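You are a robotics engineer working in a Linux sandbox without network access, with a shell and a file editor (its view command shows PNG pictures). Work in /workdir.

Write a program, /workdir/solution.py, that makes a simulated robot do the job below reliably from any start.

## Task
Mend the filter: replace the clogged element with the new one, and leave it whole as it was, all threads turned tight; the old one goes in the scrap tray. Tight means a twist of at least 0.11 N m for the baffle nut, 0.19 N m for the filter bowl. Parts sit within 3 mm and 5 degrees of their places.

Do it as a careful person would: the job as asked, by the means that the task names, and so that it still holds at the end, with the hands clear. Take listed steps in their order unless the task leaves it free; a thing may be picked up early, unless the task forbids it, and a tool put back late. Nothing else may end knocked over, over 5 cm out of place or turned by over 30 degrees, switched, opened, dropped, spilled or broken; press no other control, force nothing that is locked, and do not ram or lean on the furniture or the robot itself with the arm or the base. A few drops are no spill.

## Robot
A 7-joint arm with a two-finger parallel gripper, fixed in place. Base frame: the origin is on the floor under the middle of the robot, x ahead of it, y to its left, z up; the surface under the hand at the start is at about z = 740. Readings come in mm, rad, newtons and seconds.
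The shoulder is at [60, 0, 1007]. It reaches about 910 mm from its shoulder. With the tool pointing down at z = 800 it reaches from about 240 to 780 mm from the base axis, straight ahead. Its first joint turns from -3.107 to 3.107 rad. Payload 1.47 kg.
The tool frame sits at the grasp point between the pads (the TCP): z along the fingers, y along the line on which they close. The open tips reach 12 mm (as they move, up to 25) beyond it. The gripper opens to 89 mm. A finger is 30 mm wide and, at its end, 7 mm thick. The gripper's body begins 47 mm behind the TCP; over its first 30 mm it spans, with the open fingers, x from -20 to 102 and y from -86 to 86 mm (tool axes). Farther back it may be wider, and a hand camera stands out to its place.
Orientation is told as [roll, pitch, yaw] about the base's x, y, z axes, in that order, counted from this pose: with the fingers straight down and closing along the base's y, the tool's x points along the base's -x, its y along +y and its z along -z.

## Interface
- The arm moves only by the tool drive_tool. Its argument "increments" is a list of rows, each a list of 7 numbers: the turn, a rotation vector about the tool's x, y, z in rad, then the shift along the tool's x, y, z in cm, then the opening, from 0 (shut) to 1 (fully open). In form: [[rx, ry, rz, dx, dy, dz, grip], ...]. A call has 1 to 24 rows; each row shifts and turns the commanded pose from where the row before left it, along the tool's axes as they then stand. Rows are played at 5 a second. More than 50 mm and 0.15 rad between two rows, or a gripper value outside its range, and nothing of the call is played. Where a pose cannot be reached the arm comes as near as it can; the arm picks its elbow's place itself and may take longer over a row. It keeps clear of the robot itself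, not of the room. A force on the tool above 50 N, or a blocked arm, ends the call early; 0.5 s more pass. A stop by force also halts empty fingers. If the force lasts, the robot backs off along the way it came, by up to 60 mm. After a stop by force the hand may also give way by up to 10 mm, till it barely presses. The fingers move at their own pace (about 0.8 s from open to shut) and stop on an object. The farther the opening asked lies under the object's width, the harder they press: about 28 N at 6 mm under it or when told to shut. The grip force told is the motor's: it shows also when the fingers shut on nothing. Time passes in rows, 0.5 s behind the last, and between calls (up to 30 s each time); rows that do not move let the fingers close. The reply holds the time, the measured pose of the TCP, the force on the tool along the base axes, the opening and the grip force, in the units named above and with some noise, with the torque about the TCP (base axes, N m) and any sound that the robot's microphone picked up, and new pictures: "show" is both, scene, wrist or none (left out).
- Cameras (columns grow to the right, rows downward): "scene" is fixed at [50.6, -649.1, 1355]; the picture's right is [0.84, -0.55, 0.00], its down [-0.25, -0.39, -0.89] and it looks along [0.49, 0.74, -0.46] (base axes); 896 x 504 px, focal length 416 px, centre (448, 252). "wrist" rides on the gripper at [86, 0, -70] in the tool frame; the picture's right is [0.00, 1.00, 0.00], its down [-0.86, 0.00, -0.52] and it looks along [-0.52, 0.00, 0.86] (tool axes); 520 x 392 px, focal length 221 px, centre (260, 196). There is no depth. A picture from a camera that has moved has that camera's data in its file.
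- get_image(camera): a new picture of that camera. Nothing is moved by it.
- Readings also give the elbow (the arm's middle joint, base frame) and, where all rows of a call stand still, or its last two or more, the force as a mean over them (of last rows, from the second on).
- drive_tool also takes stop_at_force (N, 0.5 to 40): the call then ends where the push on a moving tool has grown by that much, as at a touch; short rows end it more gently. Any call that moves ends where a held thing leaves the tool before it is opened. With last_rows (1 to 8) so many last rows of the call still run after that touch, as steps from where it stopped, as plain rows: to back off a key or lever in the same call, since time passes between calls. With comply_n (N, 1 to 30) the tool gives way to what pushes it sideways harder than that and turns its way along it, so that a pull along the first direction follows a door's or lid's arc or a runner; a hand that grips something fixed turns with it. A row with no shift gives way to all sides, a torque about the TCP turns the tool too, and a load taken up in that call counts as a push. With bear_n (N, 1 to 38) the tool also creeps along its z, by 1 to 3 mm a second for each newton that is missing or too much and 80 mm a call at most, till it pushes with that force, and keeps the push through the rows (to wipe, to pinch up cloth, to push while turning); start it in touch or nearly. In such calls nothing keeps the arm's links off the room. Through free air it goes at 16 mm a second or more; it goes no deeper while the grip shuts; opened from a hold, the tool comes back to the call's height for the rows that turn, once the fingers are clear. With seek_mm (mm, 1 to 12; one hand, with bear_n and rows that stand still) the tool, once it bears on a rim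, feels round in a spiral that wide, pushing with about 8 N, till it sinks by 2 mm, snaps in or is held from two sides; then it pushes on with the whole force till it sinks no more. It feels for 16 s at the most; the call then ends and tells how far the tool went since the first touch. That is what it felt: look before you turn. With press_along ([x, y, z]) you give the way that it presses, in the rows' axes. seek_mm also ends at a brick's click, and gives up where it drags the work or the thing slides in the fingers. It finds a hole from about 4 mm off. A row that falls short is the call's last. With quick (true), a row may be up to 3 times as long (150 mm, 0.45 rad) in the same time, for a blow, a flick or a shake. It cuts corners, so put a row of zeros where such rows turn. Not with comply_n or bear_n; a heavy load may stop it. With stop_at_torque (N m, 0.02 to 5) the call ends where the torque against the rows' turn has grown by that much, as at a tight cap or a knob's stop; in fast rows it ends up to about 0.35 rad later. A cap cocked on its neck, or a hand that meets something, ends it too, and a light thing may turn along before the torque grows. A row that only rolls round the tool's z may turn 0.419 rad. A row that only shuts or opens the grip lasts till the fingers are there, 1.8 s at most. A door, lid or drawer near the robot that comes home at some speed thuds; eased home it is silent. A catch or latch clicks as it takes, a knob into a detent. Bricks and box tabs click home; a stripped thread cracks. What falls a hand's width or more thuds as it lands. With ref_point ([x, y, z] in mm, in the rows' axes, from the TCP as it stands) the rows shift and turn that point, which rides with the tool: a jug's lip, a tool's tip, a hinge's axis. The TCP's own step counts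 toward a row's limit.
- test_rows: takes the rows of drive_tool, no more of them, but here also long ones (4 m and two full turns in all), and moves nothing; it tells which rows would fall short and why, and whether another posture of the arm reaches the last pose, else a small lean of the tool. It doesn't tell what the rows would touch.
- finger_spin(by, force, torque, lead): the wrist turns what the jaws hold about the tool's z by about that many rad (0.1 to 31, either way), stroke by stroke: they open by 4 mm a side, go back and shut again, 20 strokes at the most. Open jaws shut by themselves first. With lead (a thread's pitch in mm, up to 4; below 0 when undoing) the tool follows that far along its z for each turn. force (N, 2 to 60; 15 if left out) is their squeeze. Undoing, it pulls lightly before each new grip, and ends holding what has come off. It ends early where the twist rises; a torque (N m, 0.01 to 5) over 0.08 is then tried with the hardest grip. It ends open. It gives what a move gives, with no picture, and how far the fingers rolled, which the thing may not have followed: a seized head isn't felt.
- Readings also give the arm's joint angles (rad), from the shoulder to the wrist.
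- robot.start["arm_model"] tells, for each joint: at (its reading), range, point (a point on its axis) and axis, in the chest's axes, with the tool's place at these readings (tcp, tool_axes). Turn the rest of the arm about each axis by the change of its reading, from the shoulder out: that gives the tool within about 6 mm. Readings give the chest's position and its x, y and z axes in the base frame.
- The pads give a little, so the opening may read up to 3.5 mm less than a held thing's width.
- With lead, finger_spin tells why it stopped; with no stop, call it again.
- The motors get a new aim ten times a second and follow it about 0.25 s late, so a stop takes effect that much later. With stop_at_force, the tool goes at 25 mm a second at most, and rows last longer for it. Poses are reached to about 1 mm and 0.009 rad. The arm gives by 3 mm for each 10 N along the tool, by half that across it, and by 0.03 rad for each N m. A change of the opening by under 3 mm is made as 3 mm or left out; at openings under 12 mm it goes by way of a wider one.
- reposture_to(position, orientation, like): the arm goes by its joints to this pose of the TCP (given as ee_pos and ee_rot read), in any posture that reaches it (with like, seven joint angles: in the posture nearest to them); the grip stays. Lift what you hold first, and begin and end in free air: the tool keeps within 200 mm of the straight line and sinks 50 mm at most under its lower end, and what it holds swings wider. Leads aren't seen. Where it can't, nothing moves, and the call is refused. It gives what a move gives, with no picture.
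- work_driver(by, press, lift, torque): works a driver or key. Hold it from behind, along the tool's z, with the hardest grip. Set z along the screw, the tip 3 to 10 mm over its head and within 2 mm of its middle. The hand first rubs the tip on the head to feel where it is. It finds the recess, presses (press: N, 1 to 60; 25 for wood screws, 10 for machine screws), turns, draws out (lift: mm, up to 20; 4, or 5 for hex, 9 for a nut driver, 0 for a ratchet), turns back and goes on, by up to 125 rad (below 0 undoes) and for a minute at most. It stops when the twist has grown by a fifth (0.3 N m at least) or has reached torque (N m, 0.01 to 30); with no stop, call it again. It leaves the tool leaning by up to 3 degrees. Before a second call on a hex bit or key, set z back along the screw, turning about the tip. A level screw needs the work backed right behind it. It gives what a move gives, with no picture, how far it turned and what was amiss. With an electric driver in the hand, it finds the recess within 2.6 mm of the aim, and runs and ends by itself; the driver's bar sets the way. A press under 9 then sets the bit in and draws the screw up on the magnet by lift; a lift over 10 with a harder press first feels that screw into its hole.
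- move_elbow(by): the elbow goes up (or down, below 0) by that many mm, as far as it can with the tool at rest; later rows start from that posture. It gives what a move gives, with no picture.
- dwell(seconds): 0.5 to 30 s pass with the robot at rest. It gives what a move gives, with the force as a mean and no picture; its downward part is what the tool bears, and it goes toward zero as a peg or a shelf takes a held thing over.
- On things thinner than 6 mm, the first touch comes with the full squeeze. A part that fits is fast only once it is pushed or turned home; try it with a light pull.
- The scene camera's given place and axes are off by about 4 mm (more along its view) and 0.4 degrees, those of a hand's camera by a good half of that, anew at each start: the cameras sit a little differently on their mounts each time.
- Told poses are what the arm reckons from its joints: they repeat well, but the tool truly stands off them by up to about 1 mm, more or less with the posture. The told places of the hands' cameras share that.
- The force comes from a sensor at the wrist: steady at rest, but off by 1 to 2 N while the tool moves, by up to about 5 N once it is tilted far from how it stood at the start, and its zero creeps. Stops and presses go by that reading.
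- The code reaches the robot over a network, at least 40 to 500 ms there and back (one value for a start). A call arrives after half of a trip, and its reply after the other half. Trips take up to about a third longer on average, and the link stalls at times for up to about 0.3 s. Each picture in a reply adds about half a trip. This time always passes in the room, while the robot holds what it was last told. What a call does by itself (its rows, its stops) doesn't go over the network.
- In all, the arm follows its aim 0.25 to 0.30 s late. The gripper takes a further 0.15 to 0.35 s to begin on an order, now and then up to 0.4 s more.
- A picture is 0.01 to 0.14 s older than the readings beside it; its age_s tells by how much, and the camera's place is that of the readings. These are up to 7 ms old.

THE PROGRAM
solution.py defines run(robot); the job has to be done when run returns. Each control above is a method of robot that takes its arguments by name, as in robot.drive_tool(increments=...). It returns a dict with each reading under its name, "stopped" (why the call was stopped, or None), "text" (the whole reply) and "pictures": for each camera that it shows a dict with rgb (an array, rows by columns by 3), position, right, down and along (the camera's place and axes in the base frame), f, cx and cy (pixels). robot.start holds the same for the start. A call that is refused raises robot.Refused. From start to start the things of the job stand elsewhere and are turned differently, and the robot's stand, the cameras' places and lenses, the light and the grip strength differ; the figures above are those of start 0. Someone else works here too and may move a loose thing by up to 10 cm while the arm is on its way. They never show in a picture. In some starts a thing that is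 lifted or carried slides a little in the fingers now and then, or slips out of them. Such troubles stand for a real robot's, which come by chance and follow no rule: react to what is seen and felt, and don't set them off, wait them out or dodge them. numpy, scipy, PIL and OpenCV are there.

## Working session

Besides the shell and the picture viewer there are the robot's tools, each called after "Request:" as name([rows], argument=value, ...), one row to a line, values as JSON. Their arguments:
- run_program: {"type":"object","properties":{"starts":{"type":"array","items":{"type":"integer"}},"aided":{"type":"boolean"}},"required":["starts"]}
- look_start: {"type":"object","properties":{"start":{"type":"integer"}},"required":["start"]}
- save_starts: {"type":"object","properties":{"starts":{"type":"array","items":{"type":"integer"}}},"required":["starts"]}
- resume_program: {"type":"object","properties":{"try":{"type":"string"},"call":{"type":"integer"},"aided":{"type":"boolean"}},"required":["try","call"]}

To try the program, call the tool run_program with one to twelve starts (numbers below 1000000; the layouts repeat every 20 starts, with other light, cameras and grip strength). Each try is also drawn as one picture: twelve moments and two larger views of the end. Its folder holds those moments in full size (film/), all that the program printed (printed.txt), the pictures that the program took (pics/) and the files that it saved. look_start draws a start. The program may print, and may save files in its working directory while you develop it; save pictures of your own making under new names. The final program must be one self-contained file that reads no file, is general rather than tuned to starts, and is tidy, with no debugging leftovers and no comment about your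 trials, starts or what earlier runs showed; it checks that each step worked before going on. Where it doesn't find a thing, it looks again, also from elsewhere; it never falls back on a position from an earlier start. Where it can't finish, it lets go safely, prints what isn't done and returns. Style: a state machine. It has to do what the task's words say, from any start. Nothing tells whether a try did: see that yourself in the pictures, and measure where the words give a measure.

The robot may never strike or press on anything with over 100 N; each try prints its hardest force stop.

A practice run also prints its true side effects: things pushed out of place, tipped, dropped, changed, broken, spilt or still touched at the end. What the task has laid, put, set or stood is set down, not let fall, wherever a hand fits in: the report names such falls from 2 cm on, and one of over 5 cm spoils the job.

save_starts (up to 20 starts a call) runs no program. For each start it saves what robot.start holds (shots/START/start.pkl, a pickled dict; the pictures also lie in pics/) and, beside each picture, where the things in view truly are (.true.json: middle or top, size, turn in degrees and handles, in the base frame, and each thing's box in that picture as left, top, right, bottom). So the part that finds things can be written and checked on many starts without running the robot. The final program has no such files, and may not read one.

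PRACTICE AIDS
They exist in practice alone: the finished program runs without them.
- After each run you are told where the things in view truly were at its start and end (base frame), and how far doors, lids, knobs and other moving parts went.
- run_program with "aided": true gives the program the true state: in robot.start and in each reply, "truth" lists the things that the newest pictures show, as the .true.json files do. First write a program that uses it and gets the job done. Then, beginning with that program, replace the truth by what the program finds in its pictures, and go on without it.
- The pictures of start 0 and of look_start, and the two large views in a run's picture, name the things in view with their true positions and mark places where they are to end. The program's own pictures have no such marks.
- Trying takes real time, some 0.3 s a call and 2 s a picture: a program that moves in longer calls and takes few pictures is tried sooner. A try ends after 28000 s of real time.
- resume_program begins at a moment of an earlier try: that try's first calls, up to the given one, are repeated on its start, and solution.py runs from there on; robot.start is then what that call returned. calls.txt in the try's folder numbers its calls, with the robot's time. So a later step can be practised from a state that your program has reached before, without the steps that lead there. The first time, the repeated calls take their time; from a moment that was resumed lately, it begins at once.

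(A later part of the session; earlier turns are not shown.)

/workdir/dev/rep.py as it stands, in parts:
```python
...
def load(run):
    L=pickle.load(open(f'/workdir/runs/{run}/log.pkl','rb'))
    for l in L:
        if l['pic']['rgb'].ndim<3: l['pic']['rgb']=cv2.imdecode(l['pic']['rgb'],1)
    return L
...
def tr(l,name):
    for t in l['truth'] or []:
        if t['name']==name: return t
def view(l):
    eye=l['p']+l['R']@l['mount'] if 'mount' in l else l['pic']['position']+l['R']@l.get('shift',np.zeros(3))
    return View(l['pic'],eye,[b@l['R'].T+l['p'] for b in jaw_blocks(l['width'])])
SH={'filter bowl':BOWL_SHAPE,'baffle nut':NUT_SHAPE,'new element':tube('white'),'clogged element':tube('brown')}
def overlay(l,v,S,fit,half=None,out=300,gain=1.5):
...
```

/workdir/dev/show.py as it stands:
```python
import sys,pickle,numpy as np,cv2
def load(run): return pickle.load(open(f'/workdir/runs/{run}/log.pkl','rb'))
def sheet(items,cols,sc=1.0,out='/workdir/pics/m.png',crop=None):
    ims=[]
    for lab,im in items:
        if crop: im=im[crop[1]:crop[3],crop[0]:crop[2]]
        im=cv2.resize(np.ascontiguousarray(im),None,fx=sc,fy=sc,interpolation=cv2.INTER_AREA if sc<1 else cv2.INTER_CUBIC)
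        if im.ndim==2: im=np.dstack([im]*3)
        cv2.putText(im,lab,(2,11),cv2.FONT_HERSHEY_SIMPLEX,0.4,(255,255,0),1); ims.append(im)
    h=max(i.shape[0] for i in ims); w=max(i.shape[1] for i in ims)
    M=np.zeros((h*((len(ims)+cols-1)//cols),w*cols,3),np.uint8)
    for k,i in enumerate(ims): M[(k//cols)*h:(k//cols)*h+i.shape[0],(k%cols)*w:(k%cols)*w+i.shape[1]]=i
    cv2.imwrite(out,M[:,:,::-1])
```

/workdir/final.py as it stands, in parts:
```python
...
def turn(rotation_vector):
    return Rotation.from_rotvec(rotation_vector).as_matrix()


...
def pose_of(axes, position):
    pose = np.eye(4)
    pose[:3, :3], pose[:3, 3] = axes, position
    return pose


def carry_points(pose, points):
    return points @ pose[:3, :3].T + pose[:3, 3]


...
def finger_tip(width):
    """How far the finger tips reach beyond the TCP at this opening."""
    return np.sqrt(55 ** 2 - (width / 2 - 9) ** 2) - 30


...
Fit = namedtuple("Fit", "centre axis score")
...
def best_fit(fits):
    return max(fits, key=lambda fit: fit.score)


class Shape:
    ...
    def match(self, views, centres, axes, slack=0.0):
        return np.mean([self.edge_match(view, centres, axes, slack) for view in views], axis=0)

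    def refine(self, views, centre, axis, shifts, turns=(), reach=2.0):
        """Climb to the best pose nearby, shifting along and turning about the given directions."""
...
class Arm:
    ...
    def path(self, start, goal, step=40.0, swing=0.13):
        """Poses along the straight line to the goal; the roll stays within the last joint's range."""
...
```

```bash
cd /workdir; python dev/sm.py 032_start120 | cut -c1-420; for r in runs/032_*; do echo $r $(grep -c TROUBLE $r/trace.txt) $(grep LOAD $r/trace.txt | awk '{for(i=1;i<=NF;i++) if($i ~ /\]$/){print $i; break}}' | tr -d ']' | tr '\n' ' '); done; grep -h "twist\|torque" runs/032_start120/trace.txt | cut -c1-330
```

```text
===== 032_start120
 | survey CAL True [542.6 250.4 838. ] [549.6 251.5 740.2] [ 5.  0.7 -0.8] err [-0.4 1.5 0.2] tilt 0 | map_bench .59 MAP top 741.4 shift [ 5.   0.7 -2. ] tray [544.3
find:filter@83 .39 .48 .42 C.42(550,252,839) err [-0.1 1.7 1.1] | unscrew S-12.758 S-3.142"off" | lift | sd
find:filter@210 .53 .49 .51 C.51(550,102,791) err [0.1 0.9 1.4]
find:baffle@223 .81 .84 .73 C.73(550,251,848) err [0. 1.3 2.3] | unscrew S-15.882 S-15.708 S-6.283"off" | lift | sd
find:baffle@441 .90 .98 .93 C.93(414,206,750) err [0.2 0.1 1.9]
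find:clogged@454 .56 .30 .53 C.53(550,251,820) err [-0.2 1.2 1.3] | pu G0/o47 | lift | bin
find:clogged@499 .72 .61 .46 C.74(544,453,765)[0.01, 0.02, 1.0] err [-0.8 1.6 1.8]
find:new@514 .71 .72 .71 C.71(407,315,760) err [-0.4 1.8 1.4] | pu G0/o47 | lift | fit L22.9 f59.3 err [-0.5 0.8 1.7] L22.9 f0.3 err [0.6 1.2 1.7]
find:new@556 .67 .42 .59 C.59(550,251,820) err [0. 1.2 1.3]
find:baffle@566 .91 1.02 .96 C.96(414,206,750) err [0.2 0.4 1.9] | pu G0/o45 | lift | fit L[-0.2  0.  22. ] f21.8 err [-0.2 1.3 1.7] L[-0.2  0.  22. ] f7.2 err [-0.4 1.3 3.1] | start_thread | tighten S16.406 S16.057 S0.716"twist"
find:baffle@779 .75 .80 .68 C.68(550,251,848) err [-0.5 1.3 1.8]
find:filter@790 .51 .48 .49 C.49(550,102,791) err [0.1 0.9 1.4] | pu G0/o70 | lift | fit L46.2 f71.7 err [-4.1 3.1 4.1] L46.2 f71.8 err [-4.1 3.1 4.2] !!it does not go on R | sd
find:filter@847 .56 .50 .53 C.53(556,94,791) err [0.1 1.2 1.4] | pu G0/o70 | lift | fit L33.2 f81. err [-0.2 0.6 2.4] L33.7 f4.8 err [0.2 0.9 2.2] | start_thread | tighten S7.889"twist"
find:filter@970 .44 .47 .44 C.44(550,251,840) err [-0.1 1.2 1.6]
find:clogged@981 .71 .68 .47 C.7(544,452,765)[0.0, 0.02, 1.0] err [-0.6 1.4 1.8]
END t=1003 cpu 60
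runs/032_start116 0 21.9 21.9 36.3 36.3
runs/032_start117 0 23.1 22.6 20.9 21.4 35.9 35.9
runs/032_start118 0 22.7 22.2 21.1 21.6 32.3 32.3
runs/032_start119 0 22.5 20.6 20.6 32.3 32.8
runs/032_start120 1 22.9 22.9 46.2 46.2 33.2 33.7
runs/032_start121 0 22.2 22.2 21.1 21.1 32.5
runs/032_start122 0 23.9 23.9 21.8 22.3 33.2 33.2
runs/032_start123 1 22.6 22.6 21.5 21.5 32.9 32.9
runs/032_start124 0 22.4 22.4 20.4 20.4 32.5 32.5
runs/032_start125 0 22.2 22.2 21. 20.5 34.8 33.8
runs/032_start126 0 22.8 22.8 21.8 21.8 33.7 33.7
runs/032_start127 1 21.8 22.8 33.4 33.4
   #147 drive24{'bear_n': 4, 'stop_at_torque': 0.12} t=612 p[549.7, 251.1, 876.1] r[0.0, 0.0, 1.42] F[-1.2, -1.8, 4.1] w25.9 j[0.7, 0.4, -0.3, 1.8, 0.1, 0.9, 2.1]
   #151 finge{'by': 31, 'force': 30, 'lead': 1.0, 'torque': 0.2} t=680 p[550.1, 251.4, 872.2] r[0.0, -0.01, 0.71] F[0.2, -1.3, -0.1] w38.9 j[0.7, 0.4, -0.2, 1.9, 0.1, 0.9, 2.8] fingers rolled=16.406 strokes=6
   #153 finge{'by': 31, 'force': 30, 'lead': 1.0, 'torque': 0.2} t=745 p[549.9, 251.1, 869.2] r[0.01, 0.01, 0.44] F[0.1, -1.2, -0.1] w38.9 j[0.8, 0.4, -0.3, 1.8, 0.2, 0.9, 3.1] fingers rolled=16.057 strokes=6
   #155 finge{'by': 31, 'force': 30, 'lead': 1.0, 'torque': 0.2} t=770 p[549.8, 251.6, 869.5] r[0.01, 0.0, -2.64] F[0.1, -1.1, -0.1] w38.5 j[0.4, 0.4, 0.1, 1.9, -0.1, 0.9, 0.0] stopped=the twist at the wrist rose to the torque asked for fingers rolled=0.716 strokes=2
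   #159 drive14{'stop_at_torque': 0.16000000000000003} t=775 p[550.1, 251.4, 870.5] r[-0.0, -0.0, -2.67] F[0.4, -0.3, 0.0] w25.2 j[0.4, 0.4, 0.1, 1.8, -0.1, 0.9, 0.0] stopped=stopped in row 2: the torque grew by the amount asked; the commanded pose is now the measured one stopped in row 2=the torque grew by the amount asked; the
   #209 drive24{'bear_n': 4, 'stop_at_torque': 0.18} t=903 p[549.7, 250.9, 876.5] r[-0.0, -0.01, 1.42] F[1.4, -2.7, 2.5] w50.0 j[0.6, 0.4, -0.1, 1.9, 0.1, 0.9, 2.2]
   #213 finge{'by': 31, 'force': 30, 'lead': 2.0, 'torque': 0.3} t=959 p[550.0, 251.3, 874.7] r[0.01, 0.0, -2.61] F[0.1, -1.4, -0.2] w74.9 j[0.3, 0.4, 0.2, 1.8, -0.1, 0.9, 0.0] stopped=the twist at the wrist rose to the torque asked for fingers rolled=7.889 strokes=5
   #217 drive14{'stop_at_torque': 0.24} t=965 p[549.6, 251.0, 873.9] r[0.0, 0.0, -2.68] F[0.1, -1.0, -0.5] w49.7 j[0.3, 0.4, 0.2, 1.8, -0.1, 0.9, 0.1] stopped=stopped in row 2: the torque grew by the amount asked; the commanded pose is now the measured one stopped in row 2=the torque grew by the amount asked; the commanded pose 
```

Request:
run_program(starts=[1008,2009,3010,4011,5012,6013,7014,8015,9016,10017,11018,12019], aided=true)

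```text
start 1008: the program ran to its end; ended at 938 s after 211 calls; force stops 0; side effects: none; picture: runs/033_start1008/film.png
truly, at the start (base frame, mm): new element middle [630.0, 166.0, 759.0], turned -177.0 degrees; baffle nut middle [550.0, 150.0, 846.0], turned -90.0 degrees; filter bowl middle [550.0, 150.0, 838.0], turned -90.0 degrees; clogged element middle [550.0, 150.0, 819.0], turned -90.0 degrees; scrap top [545.0, 350.0, 744.0], turned -90.0 degrees; gripper finger middle [550.0, -198.0, 770.0], turned -90.0 degrees; knurled nut middle [625.0, -195.0, 755.0], turned -90.0 degrees; arm plate middle [530.0, -320.0, 780.0], turned -87.0 degrees
truly, at the end (base frame, mm): new element middle [550.0, 151.0, 819.0], turned -177.0 degrees; baffle nut middle [550.0, 150.0, 846.0], turned -7.0 degrees; filter bowl middle [550.0, 150.0, 838.0], turned -170.0 degrees; clogged element middle [545.0, 351.0, 763.0], turned -107.0 degrees; scrap top [545.0, 350.0, 744.0], turned -90.0 degrees; scrap tray middle [545.0, 350.0, 755.0], turned -90.0 degrees; leaflet middle [803.0, 257.0, 873.0], turned -84.0 degrees
The filter is mended and tight, and the clogged element is in the scrap tray.

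start 2009: the program ran to its end; ended at 922 s after 206 calls; force stops 0; side effects: none; picture: runs/033_start2009/film.png
truly, at the start (base frame, mm): new element middle [401.0, 299.0, 759.0], turned 43.0 degrees; baffle nut middle [550.0, 350.0, 846.0], turned -90.0 degrees; filter bowl middle [550.0, 350.0, 838.0], turned -90.0 degrees; clogged element middle [550.0, 350.0, 819.0], turned -90.0 degrees; scrap top [545.0, 550.0, 744.0], turned -90.0 degrees; gripper finger middle [550.0, 2.0, 770.0], turned -90.0 degrees
truly, at the end (base frame, mm): new element middle [550.0, 350.0, 819.0], turned 37.0 degrees; baffle nut middle [550.0, 350.0, 846.0], turned 170.0 degrees; filter bowl middle [550.0, 350.0, 838.0], turned 13.0 degrees; clogged element middle [546.0, 548.0, 763.0], turned -124.0 degrees; scrap top [545.0, 550.0, 744.0], turned -90.0 degrees; scrap tray middle [545.0, 550.0, 755.0], turned -90.0 degrees
The filter is mended and tight, and the clogged element is in the scrap tray.

start 3010: the program ran to its end; ended at 883 s after 211 calls; force stops 0; side effects: none; picture: runs/033_start3010/film.png
truly, at the start (base frame, mm): new element middle [608.0, 300.0, 759.0], turned -78.0 degrees; baffle nut middle [550.0, 200.0, 846.0], turned -90.0 degrees; filter bowl middle [550.0, 200.0, 838.0], turned -90.0 degrees; clogged element middle [550.0, 200.0, 819.0], turned -90.0 degrees; scrap top [447.0, 158.0, 744.0], turned -77.0 degrees; gripper finger middle [550.0, -148.0, 770.0], turned -90.0 degrees; scrap tray middle [447.0, 158.0, 755.0], turned -77.0 degrees; knurled nut middle [625.0, -145.0, 755.0], turned -90.0 degrees; arm plate middle [530.0, -270.0, 780.0], turned -87.0 degrees
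truly, at the end (base frame, mm): new element middle [551.0, 200.0, 819.0], turned -84.0 degrees; baffle nut middle [550.0, 200.0, 846.0], turned -6.0 degrees; filter bowl middle [550.0, 200.0, 838.0], turned -170.0 degrees; clogged element middle [448.0, 160.0, 763.0], turned -99.0 degrees; scrap top [447.0, 158.0, 744.0], turned -77.0 degrees; scrap tray middle [447.0, 158.0, 755.0], turned -77.0 degrees
The filter is mended and tight, and the clogged element is in the scrap tray.

start 4011: the program ran to its end; ended at 992 s after 248 calls; force stops 0; side effects: none; picture: runs/033_start4011/film.png
truly, at the start (base frame, mm): new element middle [584.0, 129.0, 759.0], turned 125.0 degrees; baffle nut middle [550.0, 300.0, 846.0], turned -90.0 degrees; filter bowl middle [550.0, 300.0, 838.0], turned -90.0 degrees; clogged element middle [550.0, 300.0, 819.0], turned -90.0 degrees; scrap top [545.0, 500.0, 744.0], turned -90.0 degrees
truly, at the end (base frame, mm): new element middle [550.0, 300.0, 819.0], turned -72.0 degrees; baffle nut middle [550.0, 300.0, 846.0], turned -17.0 degrees; filter bowl middle [550.0, 300.0, 838.0], turned -178.0 degrees; clogged element middle [545.0, 499.0, 763.0], turned 169.0 degrees; scrap top [545.0, 500.0, 744.0], turned -90.0 degrees; scrap tray middle [545.0, 500.0, 755.0], turned -90.0 degrees; leaflet middle [746.0, 240.0, 873.0], turned -94.0 degrees
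clogged element: nothing was felt under it
The filter is mended and tight, and the clogged element is in the scrap tray.

start 5012: the program ran to its end; ended at 1306 s after 407 calls; force stops 0; side effects: none; picture: runs/033_start5012/film.png
truly, at the start (base frame, mm): new element middle [626.0, 86.0, 759.0], turned 58.0 degrees; baffle nut middle [550.0, 150.0, 846.0], turned -90.0 degrees; filter bowl middle [550.0, 150.0, 838.0], turned -90.0 degrees; clogged element middle [550.0, 150.0, 819.0], turned -90.0 degrees; scrap top [545.0, 350.0, 744.0], turned -90.0 degrees; gripper finger middle [550.0, -198.0, 770.0], turned -90.0 degrees; knurled nut middle [625.0, -195.0, 755.0], turned -90.0 degrees; arm plate middle [530.0, -320.0, 780.0], turned -87.0 degrees
truly, at the end (base frame, mm): new element middle [550.0, 150.0, 819.0], turned -159.0 degrees; baffle nut middle [550.0, 150.0, 846.0], turned 176.0 degrees; filter bowl middle [550.0, 150.0, 838.0], turned -83.0 degrees; clogged element middle [550.0, 348.0, 763.0], turned -110.0 degrees; scrap top [550.0, 348.0, 744.0], turned -92.0 degrees; scrap tray middle [550.0, 348.0, 755.0], turned -92.0 degrees; leaflet middle [797.0, 286.0, 873.0], turned -90.0 degrees
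new element: it slipped out of the fingers
new element: something is in the way
filter bowl: it does not go on
filter bowl: it met something on the way down
filter bowl: it met something on the way down
filter bowl: it met something on the way down
filter bowl: it met something on the way down
filter bowl: it met something on the way down
filter bowl: it met something on the way down
filter bowl: it met something on the way down
filter bowl: it met something on the way down
filter bowl: it met something on the way down
filter bowl: it met something on the way down
filter bowl: it met something on the way down
filter bowl: it met something on the way down
filter bowl: it met something on the way down
filter bowl: it met something on the way down
filter bowl: it met something on the way down
filter bowl: it met something on the way down
filter bowl: it met something on the way down
filter bowl: it met something on the way down
filter bowl: it met something on the way down
filter bowl: it met something on the way down
The filter is mended and tight, and the clogged element is in the scrap tray.

start 6013: the program ran to its end; ended at 1229 s after 335 calls; force stops 0; side effects: none; picture: runs/033_start6013/film.png
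truly, at the start (base frame, mm): new element middle [503.0, 67.0, 759.0], turned -158.0 degrees; baffle nut middle [600.0, 250.0, 846.0], turned -90.0 degrees; filter bowl middle [600.0, 250.0, 838.0], turned -90.0 degrees; clogged element middle [600.0, 250.0, 819.0], turned -90.0 degrees; scrap top [595.0, 450.0, 744.0], turned -90.0 degrees
truly, at the end (base frame, mm): new element middle [600.0, 250.0, 819.0], turned -141.0 degrees; baffle nut middle [600.0, 250.0, 846.0], turned -178.0 degrees; filter bowl middle [600.0, 250.0, 838.0], turned -78.0 degrees; clogged element middle [596.0, 450.0, 763.0], turned -115.0 degrees; scrap top [595.0, 450.0, 744.0], turned -90.0 degrees; scrap tray middle [595.0, 450.0, 755.0], turned -90.0 degrees
filter bowl: it slipped out of the fingers
baffle nut: it slipped out of the fingers
filter bowl: it is no longer where it was
filter bowl: it does not go on
filter bowl: it met something on the way down
filter bowl: it slipped out of the fingers
The filter is mended and tight, and the clogged element is in the scrap tray.

start 7014: the program ran to its end; ended at 945 s after 210 calls; force stops 0; side effects: none; picture: runs/033_start7014/film.png
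truly, at the start (base frame, mm): new element middle [475.0, 364.0, 759.0], turned 11.0 degrees; baffle nut middle [550.0, 300.0, 846.0], turned -90.0 degrees; filter bowl middle [550.0, 300.0, 838.0], turned -90.0 degrees; clogged element middle [550.0, 300.0, 819.0], turned -90.0 degrees; scrap top [545.0, 500.0, 744.0], turned -90.0 degrees; gripper finger middle [550.0, -48.0, 770.0], turned -90.0 degrees
truly, at the end (base frame, mm): new element middle [550.0, 300.0, 819.0], turned 1.0 degrees; baffle nut middle [550.0, 300.0, 846.0], turned -22.0 degrees; filter bowl middle [550.0, 300.0, 838.0], turned -42.0 degrees; clogged element middle [544.0, 500.0, 763.0], turned -121.0 degrees; scrap top [545.0, 500.0, 744.0], turned -90.0 degrees; scrap tray middle [545.0, 500.0, 755.0], turned -90.0 degrees; leaflet middle [881.0, 400.0, 873.0], turned -79.0 degrees
The filter is mended and tight, and the clogged element is in the scrap tray.

start 8015: the program ran to its end; ended at 909 s after 206 calls; force stops 0; side effects: none; picture: runs/033_start8015/film.png
truly, at the start (base frame, mm): new element middle [449.0, -15.0, 759.0], turned -55.0 degrees; baffle nut middle [550.0, 200.0, 846.0], turned -90.0 degrees; filter bowl middle [550.0, 200.0, 838.0], turned -90.0 degrees; clogged element middle [550.0, 200.0, 819.0], turned -90.0 degrees; scrap top [545.0, 400.0, 744.0], turned -90.0 degrees; gripper finger middle [550.0, -148.0, 770.0], turned -90.0 degrees; knurled nut middle [625.0, -145.0, 755.0], turned -90.0 degrees; arm plate middle [530.0, -270.0, 780.0], turned -87.0 degrees; servo drive middle [625.0, -270.0, 764.0], turned -92.0 degrees
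truly, at the end (base frame, mm): new element middle [550.0, 200.0, 819.0], turned -30.0 degrees; baffle nut middle [550.0, 200.0, 846.0], turned -6.0 degrees; filter bowl middle [550.0, 200.0, 838.0], turned 13.0 degrees; clogged element middle [547.0, 400.0, 763.0], turned -112.0 degrees; scrap top [545.0, 400.0, 744.0], turned -90.0 degrees; scrap tray middle [545.0, 400.0, 755.0], turned -90.0 degrees
The filter is mended and tight, and the clogged element is in the scrap tray.

start 9016: the program ran to its end; ended at 1100 s after 304 calls; force stops 0; side effects: none; picture: runs/033_start9016/film.png
truly, at the start (base frame, mm): new element middle [521.0, 320.0, 759.0], turned 154.0 degrees; baffle nut middle [650.0, 250.0, 846.0], turned -90.0 degrees; filter bowl middle [650.0, 250.0, 838.0], turned -90.0 degrees; clogged element middle [650.0, 250.0, 819.0], turned -90.0 degrees; scrap top [645.0, 450.0, 744.0], turned -90.0 degrees
truly, at the end (base frame, mm): new element middle [651.0, 250.0, 819.0], turned -94.0 degrees; baffle nut middle [650.0, 250.0, 846.0], turned 167.0 degrees; filter bowl middle [650.0, 250.0, 838.0], turned -175.0 degrees; clogged element middle [646.0, 450.0, 763.0], turned -105.0 degrees; scrap top [645.0, 451.0, 744.0], turned -90.0 degrees; scrap tray middle [645.0, 451.0, 755.0], turned -90.0 degrees; leaflet middle [871.0, 300.0, 873.0], turned -73.0 degrees
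filter bowl: it slipped out of the fingers
new element: it slipped out of the fingers
new element: it slipped out of the fingers
The filter is mended and tight, and the clogged element is in the scrap tray.

start 10017: the program ran to its end; ended at 915 s after 207 calls; force stops 0; side effects: none; picture: runs/033_start10017/film.png
truly, at the start (base frame, mm): new element middle [382.0, 197.0, 759.0], turned -19.0 degrees; baffle nut middle [550.0, 250.0, 846.0], turned -90.0 degrees; filter bowl middle [550.0, 250.0, 838.0], turned -90.0 degrees; clogged element middle [550.0, 250.0, 819.0], turned -90.0 degrees; scrap top [545.0, 450.0, 744.0], turned -90.0 degrees; gripper finger middle [550.0, -98.0, 770.0], turned -90.0 degrees; knurled nut middle [625.0, -95.0, 755.0], turned -90.0 degrees; arm plate middle [530.0, -220.0, 780.0], turned -87.0 degrees; servo drive middle [625.0, -220.0, 764.0], turned -92.0 degrees; rack jaw middle [695.0, -355.0, 759.0], turned -94.0 degrees
truly, at the end (base frame, mm): new element middle [550.0, 250.0, 819.0], turned -24.0 degrees; baffle nut middle [550.0, 250.0, 846.0], turned -15.0 degrees; filter bowl middle [550.0, 250.0, 838.0], turned -142.0 degrees; clogged element middle [544.0, 450.0, 763.0], turned -117.0 degrees; scrap top [545.0, 450.0, 744.0], turned -90.0 degrees; scrap tray middle [545.0, 450.0, 755.0], turned -90.0 degrees
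The filter is mended and tight, and the clogged element is in the scrap tray.

start 11018: the program ran to its end; ended at 897 s after 205 calls; force stops 0; side effects: none; picture: runs/033_start11018/film.png
truly, at the start (base frame, mm): new element middle [506.0, 114.0, 759.0], turned 126.0 degrees; baffle nut middle [600.0, 250.0, 846.0], turned -90.0 degrees; filter bowl middle [600.0, 250.0, 838.0], turned -90.0 degrees; clogged element middle [600.0, 250.0, 819.0], turned -90.0 degrees; scrap top [595.0, 450.0, 744.0], turned -90.0 degrees; gripper finger middle [600.0, -98.0, 770.0], turned -90.0 degrees; arm plate middle [580.0, -220.0, 780.0], turned -87.0 degrees; knurled nut middle [675.0, -95.0, 755.0], turned -90.0 degrees
truly, at the end (base frame, mm): new element middle [600.0, 250.0, 819.0], turned 121.0 degrees; baffle nut middle [600.0, 250.0, 846.0], turned 169.0 degrees; filter bowl middle [600.0, 250.0, 838.0], turned -170.0 degrees; clogged element middle [594.0, 452.0, 763.0], turned -114.0 degrees; scrap top [595.0, 450.0, 744.0], turned -90.0 degrees; scrap tray middle [595.0, 450.0, 755.0], turned -90.0 degrees; leaflet middle [929.0, 318.0, 873.0], turned -98.0 degrees
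The filter is mended and tight, and the clogged element is in the scrap tray.

start 12019: the program ran to its end; ended at 995 s after 224 calls; force stops 0; side effects: none; picture: runs/033_start12019/film.png
truly, at the start (base frame, mm): new element middle [515.0, 89.0, 759.0], turned -104.0 degrees; baffle nut middle [600.0, 300.0, 846.0], turned -90.0 degrees; filter bowl middle [600.0, 300.0, 838.0], turned -90.0 degrees; clogged element middle [600.0, 300.0, 819.0], turned -90.0 degrees; scrap top [595.0, 500.0, 744.0], turned -90.0 degrees; gripper finger middle [600.0, -48.0, 770.0], turned -90.0 degrees
truly, at the end (base frame, mm): new element middle [600.0, 300.0, 819.0], turned -72.0 degrees; baffle nut middle [600.0, 300.0, 846.0], turned 170.0 degrees; filter bowl middle [600.0, 300.0, 838.0], turned -178.0 degrees; clogged element middle [595.0, 498.0, 763.0], turned -134.0 degrees; scrap top [595.0, 500.0, 744.0], turned -90.0 degrees; scrap tray middle [595.0, 500.0, 755.0], turned -90.0 degrees; leaflet middle [805.0, 388.0, 873.0], turned -83.0 degrees
The filter is mended and tight, and the clogged element is in the scrap tray.
```

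```bash
cd /workdir; python dev/sm.py 033_start5012 033_start6013 033_start4011 | cut -c1-700 | grep "!!\|===="; grep -n "" runs/033_start5012/trace.txt | sed -n '/STATE fit:filter/,$p' | cut -c1-200 | head -50
```

```text
===== 033_start5012
find:new@509 .70 .72 .71 C.71(626,86,759) err [-0.4 0.3 0.4] | pu G0/o47 | lift | fit !!SLIP R
find:new@546 .75 .64 .66 C.66(675,96,759) err [-0.3 0.3 0.4] tilt 180 | pu G0/o47 !!something is in the way R
find:filter@873 .51 .53 .52 C.52(562,-5,790) err [0.5 0.1 0.4] | pu G0/o70 | lift | fit L34.2 f81.3 err [-12.2 9.1 16.7] L34.2 f81.3 err [-12.1 9.2 16.7] !!it does not go on R | sd L34.2 f-26.3 err [-9.8 12.5 17.1] !!it met something on the way down R | sd L34.2 f-26.4 err [-6.3 14.2 17. ] !!it met something on the way down R | sd L34.2 f-26.6 err [-5.9 14.8 16.8] !!it met something on the way down R | sd L34.2 f-26.3 err [-9.1 12.5 17.1] !!it met something on the way down R | sd L34.2 f-26.4 err [-5.7 14.3 17. ] !!it met something on the way down R | sd L34.2 f-26.4 err [-6.1 14.4 17. ] !!it met something on the way down R | sd L34.2 f-27. err [-13.2 9.9 16.4] !!it met something on the way 
===== 033_start6013
find:filter@79 .41 .39 .39 C.39(600,250,838) err [-0.3 0.2 0. ] | unscrew S-12.584 S-3.142"off" | lift !!SLIP R
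find:baffle@311 .78 .86 .73 C.73(600,250,847) err [-0.4 0.2 0.9] | unscrew S-15.708 S-15.708 S-9.425"off" | lift | sd !!SLIP R
find:filter@894 .51 .49 .50 C.5(636,102,790) err [-0.2 0.8 0.3] | pu G0/o70 !!it is no longer where it was R
find:filter@915 .59 .53 .54 C.54(706,50,790) err [-0.4 0.3 0.3] | pu G0/o70 | lift | fit L34.6 f81.9 err [-12.6 8. 14.2] L34.6 f78.9 err [-12.9 7. 14.2] !!it does not go on R | sd L34.6 f-29.1 err [-9.5 10.9 14.2] !!it met something on the way down R | sd L47.6 f-41.9 err [-7.1 13.2 1.4]
find:filter@1005 .37 .32 .33 C.33(532,26,766)[-0.15, 0.99, -0.01] err [-0.2 -0.3 0.3] tilt 91 | pu G0/o71.0 | lift | sd !!SLIP R
===== 033_start4011
find:clogged@453 .50 .23 .38 C.38(550,300,819) err [-0.2 -0.4 0.4] | pu G0/o47 | lift | bin !!nothing was felt under it R | sd
338:STATE fit:filter bowl fitted t=900 cpu 45
339:   #214 drive24 t=906 p[553.2, 103.4, 953.6] r[0.0, -0.0, -1.41] F[0.3, 0.4, -0.6] w49.3 j[-0.1, 0.1, 0.3, 1.9, -0.0, 1.1, -1.5]
340:   #215 drive8 t=908 p[551.1, 150.1, 953.9] r[-0.0, -0.01, -0.65] F[0.5, -1.6, 1.2] w49.3 j[-0.0, 0.2, 0.4, 1.9, -0.1, 1.1, -2.1]
341:   #216 drive2{'show': 'wrist'} t=910 p[551.0, 150.0, 953.9] r[-0.0, -0.01, -0.65] F[0.8, -0.8, 0.0] w49.3 j[-0.0, 0.2, 0.4, 1.9, -0.1, 1.1, -2.1]
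342:  LOAD [ 0.5  0.  34.2] [-0.0, -0.0, -1.0] foot [ 0.7 -0.3 81.3] err [-12.2   9.1  16.7] tilt 27
343:   #217 drive23{'stop_at_force': 5.0} t=911 p[551.2, 150.0, 953.9] r[-0.0, -0.01, -0.65] F[0.2, -0.6, 0.5] w49.3 j[-0.0, 0.2, 0.4, 1.9, -0.1, 1.1, -2.1] stopped=stopped in row 3: the force on the 
344:   #218 drive2{'show': 'wrist'} t=912 p[551.2, 150.0, 953.9] r[-0.0, -0.0, -0.65] F[0.2, -0.5, 0.4] w49.3 j[-0.0, 0.2, 0.4, 1.9, -0.1, 1.1, -2.1]
345:  LOAD [ 0.5  0.  34.2] [-0.0, -0.0, -1.0] foot [ 0.8 -0.1 81.3] err [-12.1   9.2  16.7] tilt 27
346:TROUBLE it does not go on
347:STATE recover:filter bowl fitted t=912 cpu 45
348:   #219 drive1{'stop_at_force': 10} t=914 p[551.2, 150.0, 953.9] r[-0.0, -0.0, -0.65] F[0.4, -0.5, 0.2] w49.3 j[-0.0, 0.2, 0.4, 1.9, -0.1, 1.1, -2.1]
349:STATE set_down:filter bowl fitted t=914 cpu 45
350:   #220 test every row is in reach
351:   #221 drive24 t=920 p[569.7, -0.3, 859.7] r[0.0, 0.0, -0.91] F[0.1, 0.1, -0.8] w49.3 j[-0.2, 0.3, 0.2, 2.0, -0.1, 0.8, -2.2]
352:   #222 drive5{'stop_at_force': 5.0} t=922 p[570.5, -0.0, 846.3] r[0.0, 0.0, -0.91] F[-0.1, 0.0, 0.2] w49.3 j[-0.2, 0.3, 0.2, 2.0, -0.1, 0.8, -2.2] stopped=stopped in row 5: the force on the tool 
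353:   #223 drive2{'show': 'wrist'} t=923 p[570.5, 0.1, 846.3] r[0.0, 0.0, -0.91] F[0.1, -0.1, 0.3] w49.3 j[-0.2, 0.3, 0.2, 2.0, -0.1, 0.8, -2.2]
354:  LOAD [ 0.5  0.  34.2] [-0.0, -0.0, -1.0] foot [  19.8 -149.4  -26.3] err [-9.8 12.5 17.1] tilt 27
355:TROUBLE it met something on the way down
356:STATE recover:filter bowl fitted t=923 cpu 45
357:   #224 drive1{'stop_at_force': 10} t=924 p[570.5, 0.1, 846.3] r[0.0, 0.0, -0.91] F[0.0, -0.1, 0.1] w49.3 j[-0.2, 0.3, 0.2, 2.0, -0.1, 0.8, -2.2]
358:STATE set_down:filter bowl fitted t=924 cpu 45
359:   #225 test every row is in reach
360:   #226 drive9 t=927 p[654.4, -50.6, 846.2] r[0.0, 0.0, -1.17] F[0.2, -0.2, 0.2] w49.3 j[-0.2, 0.6, 0.1, 1.6, -0.1, 1.0, -2.0]
361:   #227 drive2{'stop_at_force': 5.0} t=928 p[654.9, -50.3, 846.2] r[0.0, 0.0, -1.17] F[-0.1, 0.1, 0.3] w49.3 j[-0.2, 0.6, 0.1, 1.6, -0.1, 1.0, -2.0] stopped=stopped in row 2: the force on the tool
362:   #228 drive2{'show': 'wrist'} t=930 p[654.9, -50.3, 846.2] r[0.0, 0.0, -1.17] F[-0.2, 0.2, 0.3] w49.3 j[-0.2, 0.6, 0.1, 1.6, -0.1, 1.0, -2.0]
363:  LOAD [ 0.5  0.  34.2] [-0.0, -0.0, -1.0] foot [ 104.3 -199.7  -26.4] err [-6.3 14.2 17. ] tilt 27
364:TROUBLE it met something on the way down
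365:STATE recover:filter bowl fitted t=930 cpu 46
366:   #229 drive1{'stop_at_force': 10} t=931 p[655.0, -50.3, 846.2] r[0.0, 0.0, -1.17] F[0.1, 0.3, 0.3] w49.3 j[-0.2, 0.6, 0.1, 1.6, -0.1, 1.0, -2.0]
367:STATE set_down:filter bowl fitted t=931 cpu 46
368:   #230 test every row is in reach
369:   #231 drive14 t=935 p[491.3, -59.8, 846.1] r[0.0, -0.0, -1.17] F[0.6, 0.1, 0.2] w49.3 j[-0.3, 0.1, 0.1, 2.3, -0.0, 0.7, -2.1]
370:   #232 drive2{'stop_at_force': 5.0} t=936 p[491.0, -59.5, 846.0] r[0.0, -0.01, -1.17] F[-0.3, 0.1, 0.6] w49.3 j[-0.3, 0.1, 0.1, 2.3, -0.0, 0.7, -2.1] stopped=stopped in row 2: the force on the to
371:   #233 drive2{'show': 'wrist'} t=937 p[491.1, -59.5, 846.0] r[0.0, -0.01, -1.17] F[-0.2, 0.1, 0.3] w49.3 j[-0.3, 0.1, 0.1, 2.3, -0.0, 0.7, -2.1]
372:  LOAD [ 0.5  0.  34.2] [-0.0, -0.0, -1.0] foot [ -59.  -209.5  -26.6] err [-5.9 14.8 16.8] tilt 27
373:TROUBLE it met something on the way down
374:STATE recover:filter bowl fitted t=937 cpu 46
375:   #234 drive1{'stop_at_force': 10} t=939 p[491.1, -59.5, 846.0] r[0.0, -0.01, -1.17] F[-0.2, 0.0, 0.3] w49.3 j[-0.3, 0.1, 0.1, 2.3, -0.0, 0.7, -2.1]
376:STATE set_down:filter bowl fitted t=939 cpu 46
377:   #235 test every row is in reach
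378:   #236 drive7 t=941 p[499.9, 9.4, 846.3] r[-0.0, -0.0, -0.91] F[0.1, 0.3, -0.1] w49.3 j[-0.2, 0.1, 0.2, 2.3, -0.0, 0.7, -2.2]
379:   #237 drive2{'stop_at_force': 5.0} t=943 p[500.1, 9.2, 846.3] r[-0.0, -0.0, -0.91] F[-0.3, 0.2, 0.4] w49.3 j[-0.2, 0.1, 0.2, 2.3, -0.0, 0.7, -2.2] stopped=stopped in row 2: the force on the tool
380:   #238 drive2{'show': 'wrist'} t=944 p[500.2, 9.2, 846.3] r[-0.0, -0.0, -0.91] F[-0.2, 0.0, 0.3] w49.3 j[-0.2, 0.1, 0.2, 2.3, -0.0, 0.7, -2.2]
381:  LOAD [ 0.5  0.  34.2] [-0.0, -0.0, -1.0] foot [ -50.4 -140.8  -26.3] err [-9.1 12.5 17.1] tilt 27
382:TROUBLE it met something on the way down
383:STATE recover:filter bowl fitted t=944 cpu 46
384:   #239 drive1{'stop_at_force': 10} t=945 p[500.2, 9.2, 846.3] r[-0.0, -0.0, -0.91] F[-0.2, 0.1, 0.2] w49.3 j[-0.2, 0.1, 0.2, 2.3, -0.0, 0.7, -2.2]
385:STATE set_down:filter bowl fitted t=945 cpu 46
386:   #240 test every row is in reach
387:   #241 drive10 t=948 p[580.7, -55.7, 846.2] r[0.0, 0.0, -1.17] F[0.1, 0.1, 0.0] w49.3 j[-0.2, 0.3, 0.1, 2.0, -0.1, 0.8, -2.0]
```

```bash
cd /workdir/dev; cat > t2.py <<'E'
from rep import *
import glob,os
items=[];D=[]
for run in sorted(glob.glob('/workdir/runs/0[23]*')):
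    r=os.path.basename(run)
    if r<'026' or not os.path.exists(run+'/log.pkl'): continue
    L=pickle.load(open(run+'/log.pkl','rb'))
    for l in L:
        st,_,name=l['tag'].partition(':')
        if st in('fit','set_down','bin') and l['width']<60:
            t=tr(l,name)
            if t:
                c=(np.array(t['centre'])-l['p'])@l['R']
                l['pic']['rgb']=cv2.imdecode(l['pic']['rgb'],1)
                D.append(dict(l,run=r,name=name,c=c,tilt=t['tilt'],t=t))
pickle.dump(D,open('/workdir/dev/inhand.pkl','wb'))
print(len(D),D[0]['t'])
nom={'filter bowl':34,'baffle nut':22,'new element':23,'clogged element':23}
last=None
for d in D:
    if abs(d['c'][2]-nom[d['name']])>3 or d['tilt']>2:
        k=(d['run'],d['name'],round(d['c'][2]/2))
        if k!=last: print(d['run'],d['n'],d['tag'],d['c'].round(1),d['tilt'],d['width'])
        last=k
E
python t2.py
```

```text
352 {'name': 'filter bowl', 'centre': [399.0, -208.0, 766.0], 'size': [53.0, 53.0, 100.0], 'yaw': -27.0, 'tilt': 92, 'foot_top_z': [727.0, 804.0]}
026_start14 91 set_down:filter bowl [-41.5   3.4  23. ] 92 50.5
026_start14 199 bin:clogged element [ 5.4  0.6 12.8] 90 27.0
026_start14 356 fit:baffle nut [ 0.6  0.  25.2] 0 25.5
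026_start9 155 bin:clogged element [ 1.1  1.  23.4] 5 27.2
027_start12 180 bin:clogged element [-4.4  0.4 13.2] 90 27.8
028_start12 183 bin:clogged element [119.   16.8  97.2] 90 27.8
028_start12 208 bin:clogged element [-8.  -0.4 23.4] 90 38.1
028_start12 210 bin:clogged element [-8.3 -0.  23. ] 90 38.1
028_start12 234 bin:clogged element [ 0.1  0.3 12.6] 90 38.1
028_start12 262 bin:clogged element [ 0.7 -0.1 13.1] 90 27.8
028_start12 288 bin:clogged element [13.  -0.2 12.7] 90 27.4
028_start12 312 bin:clogged element [10.   0.1 20.2] 90 38.1
028_start12 338 bin:clogged element [-9.6 -0.2 21.2] 90 38.1
028_start12 340 bin:clogged element [-10.    0.3  21. ] 90 38.1
028_start12 364 bin:clogged element [ 9.6 -0.3 17. ] 90 38.1
028_start12 366 bin:clogged element [ 9.1  0.1 16.4] 90 38.1
028_start12 390 bin:clogged element [13.6  0.2 20.2] 90 27.4
028_start12 416 bin:clogged element [11.7 -0.2 21. ] 90 28.1
028_start12 418 bin:clogged element [11.6 -0.4 20.8] 90 28.1
028_start16 192 bin:clogged element [ 0.1  0.3 23.3] 167 27.3
029_start102 191 fit:filter bowl [ 0.4  1.1 37.2] 0 49.3
029_start107 152 bin:clogged element [ 0.3 -0.4 23.1] 9 27.5
029_start109 95 bin:clogged element [ 0.   0.9 23. ] 7 27.5
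029_start111 200 fit:new element [ 0.5  0.4 22.9] 180 27.3
029_start111 204 fit:new element [ 0.6  0.9 20.9] 179 27.3
030_start107 96 bin:clogged element [-0.1 -0.3 22.5] 6 27.5
031_start113 112 bin:clogged element [-3.2 -0.4 27.1] 0 27.1
031_start113 224 fit:new element [-1.6  0.5 25.4] 180 27.7
031_start113 440 fit:filter bowl [ 0.5 -0.6 37.2] 0 50.2
031_start114 162 bin:clogged element [12.8  0.2 12.8] 90 26.6
031_start115 118 bin:clogged element [-1.4 -1.1 23.4] 180 27.3
032_start116 97 bin:clogged element [-0.  -0.5 24.5] 13 27.7
032_start116 186 fit:filter bowl [ 1.7  0.1 37.3] 0 49.7
032_start117 190 fit:filter bowl [ 0.5  0.9 37.3] 0 49.7
032_start119 96 bin:clogged element [ 0.5  0.2 24.3] 12 27.3
032_start120 146 fit:baffle nut [-1.1 -1.  25.1] 0 25.9
032_start120 181 fit:filter bowl [-4.9 -0.9 50.3] 6 49.3
032_start127 94 bin:clogged element [-1.4 -0.7 25.4] 6 27.6
033_start12019 97 bin:clogged element [-0.7 -0.4 21.9] 11 27.3
033_start2009 93 bin:clogged element [ 0.3 -0.4 24.6] 6 27.6
033_start4011 224 fit:filter bowl [ 0.3  0.5 37. ] 0 50.2
033_start5012 152 fit:new element [ 0.5 -0.3 24.4] 180 28.0
033_start5012 216 fit:filter bowl [-14.6   0.2  51. ] 27 49.3
033_start5012 218 fit:filter bowl [-14.6   0.   51. ] 27 49.3
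033_start5012 223 set_down:filter bowl [-15.5   0.1  51.3] 27 49.3
033_start5012 254 set_down:filter bowl [-15.9   0.1  50.7] 28 49.3
033_start5012 294 set_down:filter bowl [-18.5  -0.7  48.5] 33 49.3
033_start5012 314 set_down:filter bowl [-21.6  -1.4  46.9] 38 49.3
033_start6013 224 fit:filter bowl [-14.5  -0.8  48.9] 28 49.0
033_start9016 97 bin:clogged element [-1.7 -0.  21.5] 13 26.8
033_start9016 213 fit:new element [ 0.5 -0.8 22.3] 180 27.9
```

```bash
cd /workdir/dev; cat > t3.py <<'E'
from rep import *
D=pickle.load(open('inhand.pkl','rb'))
nom={'filter bowl':34,'baffle nut':22,'new element':23,'clogged element':23}
def meas(d):
    S=SH[d['name']]; views=[view(d)]; pose=pose_of(d['R'],d['p']); x,y,z=d['R'].T
    centre=carry_points(pose,np.array([0,0,nom[d['name']]])); axis=-z
    slides=np.arange(-10,35,.5); centres=centre+np.outer(slides,z)
    sc=S.match(views,centres,np.tile(axis,(len(slides),1)),.8)-.002*abs(slides)
    slid=Fit(centres[sc.argmax()],axis,sc.max())
    tip=d['p']+(finger_tip(d['width'])-5)*z
    sw=turn(np.outer(np.arange(-10,11)*.08,y))
    C=np.concatenate([tip+(centres[::4]-tip)@s.T for s in sw]); A=np.repeat(sw@axis,len(centres[::4]),0)
    s2=S.match(views,C,A,1.6); o=np.argsort(-s2)[:3]
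    swung=best_fit(S.refine(views,C[i],A[i],[x,z],[y]) for i in o)
    return slid,swung,views[0]
R=[];items=[]
for d in D:
    if 60<d['tilt']<120: continue
    t0=time.time(); slid,swung,v=meas(d)
    loc=lambda f:((f.centre-d['p'])@d['R'])
    tilt=np.degrees(np.arctan2(swung.axis@d['R'][:,0],-swung.axis@d['R'][:,2]))
    R.append((d['name'],d['tilt'],slid.score,swung.score,tilt,np.linalg.norm(loc(slid)-d['c']),np.linalg.norm(loc(swung)-d['c'])))
    if swung.score>1.25*slid.score or (d['name']=='filter bowl' and d['tilt']>2): print(d['run'],d['n'],d['tag'],d['c'].round(1),d['tilt'],'| %.2f %.2f'%(slid.score,swung.score),loc(slid)[2].round(1),loc(swung).round(1),'%.0f'%tilt)
    if (d['run'],d['n']) in(('033_start5012',216),('033_start6013',224),('032_start120',181),('033_start5012',314)): items.append((d['run'],overlay(d,v,SH[d['name']],swung,out=400)))
print(time.time()-t0); pickle.dump(R,open('R.pkl','wb'))
sheet(items,4,out='/workdir/pics/m.png')
for n in nom:
    a=np.array([r[1:] for r in R if r[0]==n and r[1]%180<2]); print(n,len(a),'slid',np.percentile(a[:,1],[0,5,50]),'ratio',np.percentile(a[:,2]/a[:,1],[50,95,100]),'tilt',np.percentile(abs(a[:,3]),[50,95,100]))
E
python t3.py | cut -c1-150 | awk '!/033_start5012 2[2-9]/' | tail -60
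```

```text
026_start9 235 fit:new element [-1.4  0.8 23.1] 0 | 0.22 0.31 22.0 [-3.   0.  24.5] 0
026_start9 298 fit:baffle nut [-0.7 -0.6 21.9] 0 | 0.34 0.45 21.0 [-2.4 -0.  23.9] -2
028_start16 192 bin:clogged element [ 0.1  0.3 23.3] 167 | 0.34 0.45 23.0 [-1.9  0.  24.7] 1
029_start100 141 fit:baffle nut [ 0.3  0.3 23. ] 0 | 0.35 0.44 21.5 [-1.9 -0.  23.8] -3
029_start100 144 fit:baffle nut [ 0.1  0.  23.3] 0 | 0.44 0.55 22.0 [-2.3 -0.  24.6] -3
029_start101 153 fit:baffle nut [-0.4  0.4 22.2] 0 | 0.42 0.54 21.5 [-2.4 -0.  24.8] -4
029_start101 156 fit:baffle nut [-0.5 -0.  23. ] 0 | 0.46 0.58 21.0 [-3.3 -0.  25.4] -3
029_start102 129 fit:new element [-1.1 -0.9 23.3] 0 | 0.21 0.29 22.0 [-39.5   0.   58.4] 4
029_start102 153 fit:baffle nut [ 0.3  0.9 22.1] 1 | 0.37 0.47 21.0 [-2.5  0.  23.9] -1
029_start103 99 bin:clogged element [-1.4 -0.1 25.5] 0 | 0.35 0.47 24.5 [-3.5 -0.  27.5] 0
029_start104 159 fit:baffle nut [-0.7 -0.2 21.7] 0 | 0.33 0.46 21.0 [-2.8 -0.  24.1] -2
029_start104 162 fit:baffle nut [-0.4 -0.  21.8] 0 | 0.42 0.55 21.0 [-3.  -0.  24.2] -3
029_start107 203 fit:baffle nut [-1.2  0.8 23. ] 0 | 0.45 0.59 19.5 [-4.5 -0.  25.1] -3
030_start105 166 fit:baffle nut [ 0.2 -0.2 24. ] 0 | 0.49 0.61 22.0 [-2.7 -0.  25.2] -3
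031_start112 206 bin:clogged element [-0.2  0.2 24.3] 0 | 0.24 0.31 24.0 [-2.1  0.  25.5] 2
031_start112 385 fit:baffle nut [ 0.7 -0.1 22.8] 0 | 0.34 0.45 22.0 [-1.9 -0.  24.1] -2
031_start112 388 fit:baffle nut [ 0.1 -0.1 23.1] 0 | 0.35 0.50 22.0 [-1.9  0.  24.2] -2
031_start113 224 fit:new element [-1.6  0.5 25.4] 180 | 0.24 0.30 23.0 [-2.1  0.  25.1] 1
031_start113 297 fit:baffle nut [ 1.6 -0.1 24.7] 0 | 0.38 0.47 22.0 [-2.  -0.  24.2] -3
031_start113 300 fit:baffle nut [ 1.5 -0.3 24.9] 0 | 0.40 0.51 22.0 [-1.8 -0.  24.5] -3
031_start115 348 fit:baffle nut [ 0.8  0.7 20. ] 0 | 0.28 0.41 19.0 [-2.2  0.  21.9] -3
032_start119 152 fit:baffle nut [-1.1  0.1 21.3] 0 | 0.30 0.41 20.0 [-2.4 -0.  23.2] -2
032_start119 155 fit:baffle nut [-1.   0.1 22.5] 0 | 0.35 0.46 20.5 [-2.5  0.  23.5] -2
032_start120 143 fit:baffle nut [-0.9 -1.  23.7] 1 | 0.33 0.47 21.5 [-2.6 -0.  24.7] -2
032_start120 181 fit:filter bowl [-4.9 -0.9 50.3] 6 | 0.18 0.28 46.5 [-2.9 -0.  46.4] 6
032_start120 183 fit:filter bowl [-4.9 -0.9 50.4] 5 | 0.18 0.30 46.5 [-2.8 -0.  46.5] 4
032_start121 97 bin:clogged element [-0.   0.4 22.5] 0 | 0.32 0.41 21.5 [-2.7  0.  23.5] 2
032_start121 144 fit:baffle nut [ 0.8 -0.6 22. ] 0 | 0.40 0.51 21.5 [-2.3  0.  24.1] -3
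032_start124 143 fit:baffle nut [-0.3  0.3 21.1] 0 | 0.31 0.40 20.0 [-2.5 -0.  22.9] -2
032_start125 143 fit:baffle nut [ 1.1 -0.6 22.3] 0 | 0.44 0.57 21.0 [-2.8  0.  24.2] -3
032_start125 146 fit:baffle nut [ 0.7 -0.7 22.6] 0 | 0.48 0.61 20.5 [-2.9 -0.  24.3] -4
032_start126 140 fit:baffle nut [-0.2  0.  21.7] 0 | 0.31 0.42 20.5 [-2.6 -0.  23.5] -3
032_start126 143 fit:baffle nut [-0.9 -0.1 22.8] 0 | 0.32 0.47 20.5 [-2.5 -0.  23.4] -2
032_start127 149 fit:baffle nut [ 0.6  0.6 23.6] 0 | 0.33 0.51 21.5 [-2.7  0.  24.6] -3
032_start127 152 fit:baffle nut [ 0.8  0.6 24.9] 0 | 0.43 0.57 22.0 [-2.2  0.  25. ] -3
033_start1008 145 fit:baffle nut [ 0.1 -0.6 22.7] 1 | 0.44 0.56 22.0 [-1.7 -0.  24. ] -3
033_start2009 141 fit:baffle nut [ 0.1  0.1 22.6] 0 | 0.39 0.50 21.5 [-2. -0. 24.] -3
033_start5012 216 fit:filter bowl [-14.6   0.2  51. ] 27 | -0.12 0.28 46.0 [-15.8   0.   50.9] 26
033_start5012 218 fit:filter bowl [-14.6   0.   51. ] 27 | -0.11 0.29 49.0 [-14.8  -0.   49.5] 27
033_start5012 304 set_down:filter bowl [-19.4  -0.6  47.4] 36 | -0.12 0.26 44.0 [-12.    0.   44.6] 30
033_start5012 309 set_down:filter bowl [-20.8  -1.   48.1] 36 | -0.09 0.24 43.5 [-15.2   0.   47.6] 27
033_start5012 314 set_down:filter bowl [-21.6  -1.4  46.9] 38 | -0.08 0.28 43.0 [-22.8  -0.   46.4] 39
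033_start5012 319 set_down:filter bowl [-21.7  -0.6  46.1] 39 | -0.02 0.24 48.0 [-22.3   0.   46.8] 38
033_start5012 324 set_down:filter bowl [-22.4  -1.3  45.5] 40 | 0.12 0.26 43.0 [-24.2  -0.   45.2] 42
033_start6013 224 fit:filter bowl [-14.5  -0.8  48.9] 28 | -0.04 0.32 48.5 [-11.    0.   43.7] 28
033_start6013 226 fit:filter bowl [-14.3   0.2  48.9] 28 | -0.05 0.29 48.5 [-11.5  -0.   43.5] 29
033_start6013 231 set_down:filter bowl [-14.1  -1.2  48.8] 28 | 0.09 0.29 45.0 [-9.8 -0.  47.6] 20
033_start6013 236 set_down:filter bowl [-14.7  -0.7  49. ] 28 | 0.15 0.22 48.0 [-3.4  0.  45.2] 7
033_start9016 97 bin:clogged element [-1.7 -0.  21.5] 13 | 0.30 0.41 19.0 [-2.8 -0.  21.5] 1
0.34945130348205566
filter bowl 90 slid [0.3  0.32 0.38] ratio [0.9  1.08 1.16] tilt [0.57 3.37 3.72]
baffle nut 80 slid [0.28 0.32 0.43] ratio [1.2  1.43 1.55] tilt [2.55 3.4  3.62]
new element 83 slid [0.2  0.23 0.34] ratio [0.98 1.12 1.42] tilt [ 1.13 14.72 31.86]
clogged element 33 slid [0.24 0.31 0.36] ratio [1.09 1.29 1.37] tilt [1.13 8.07 8.64]
```

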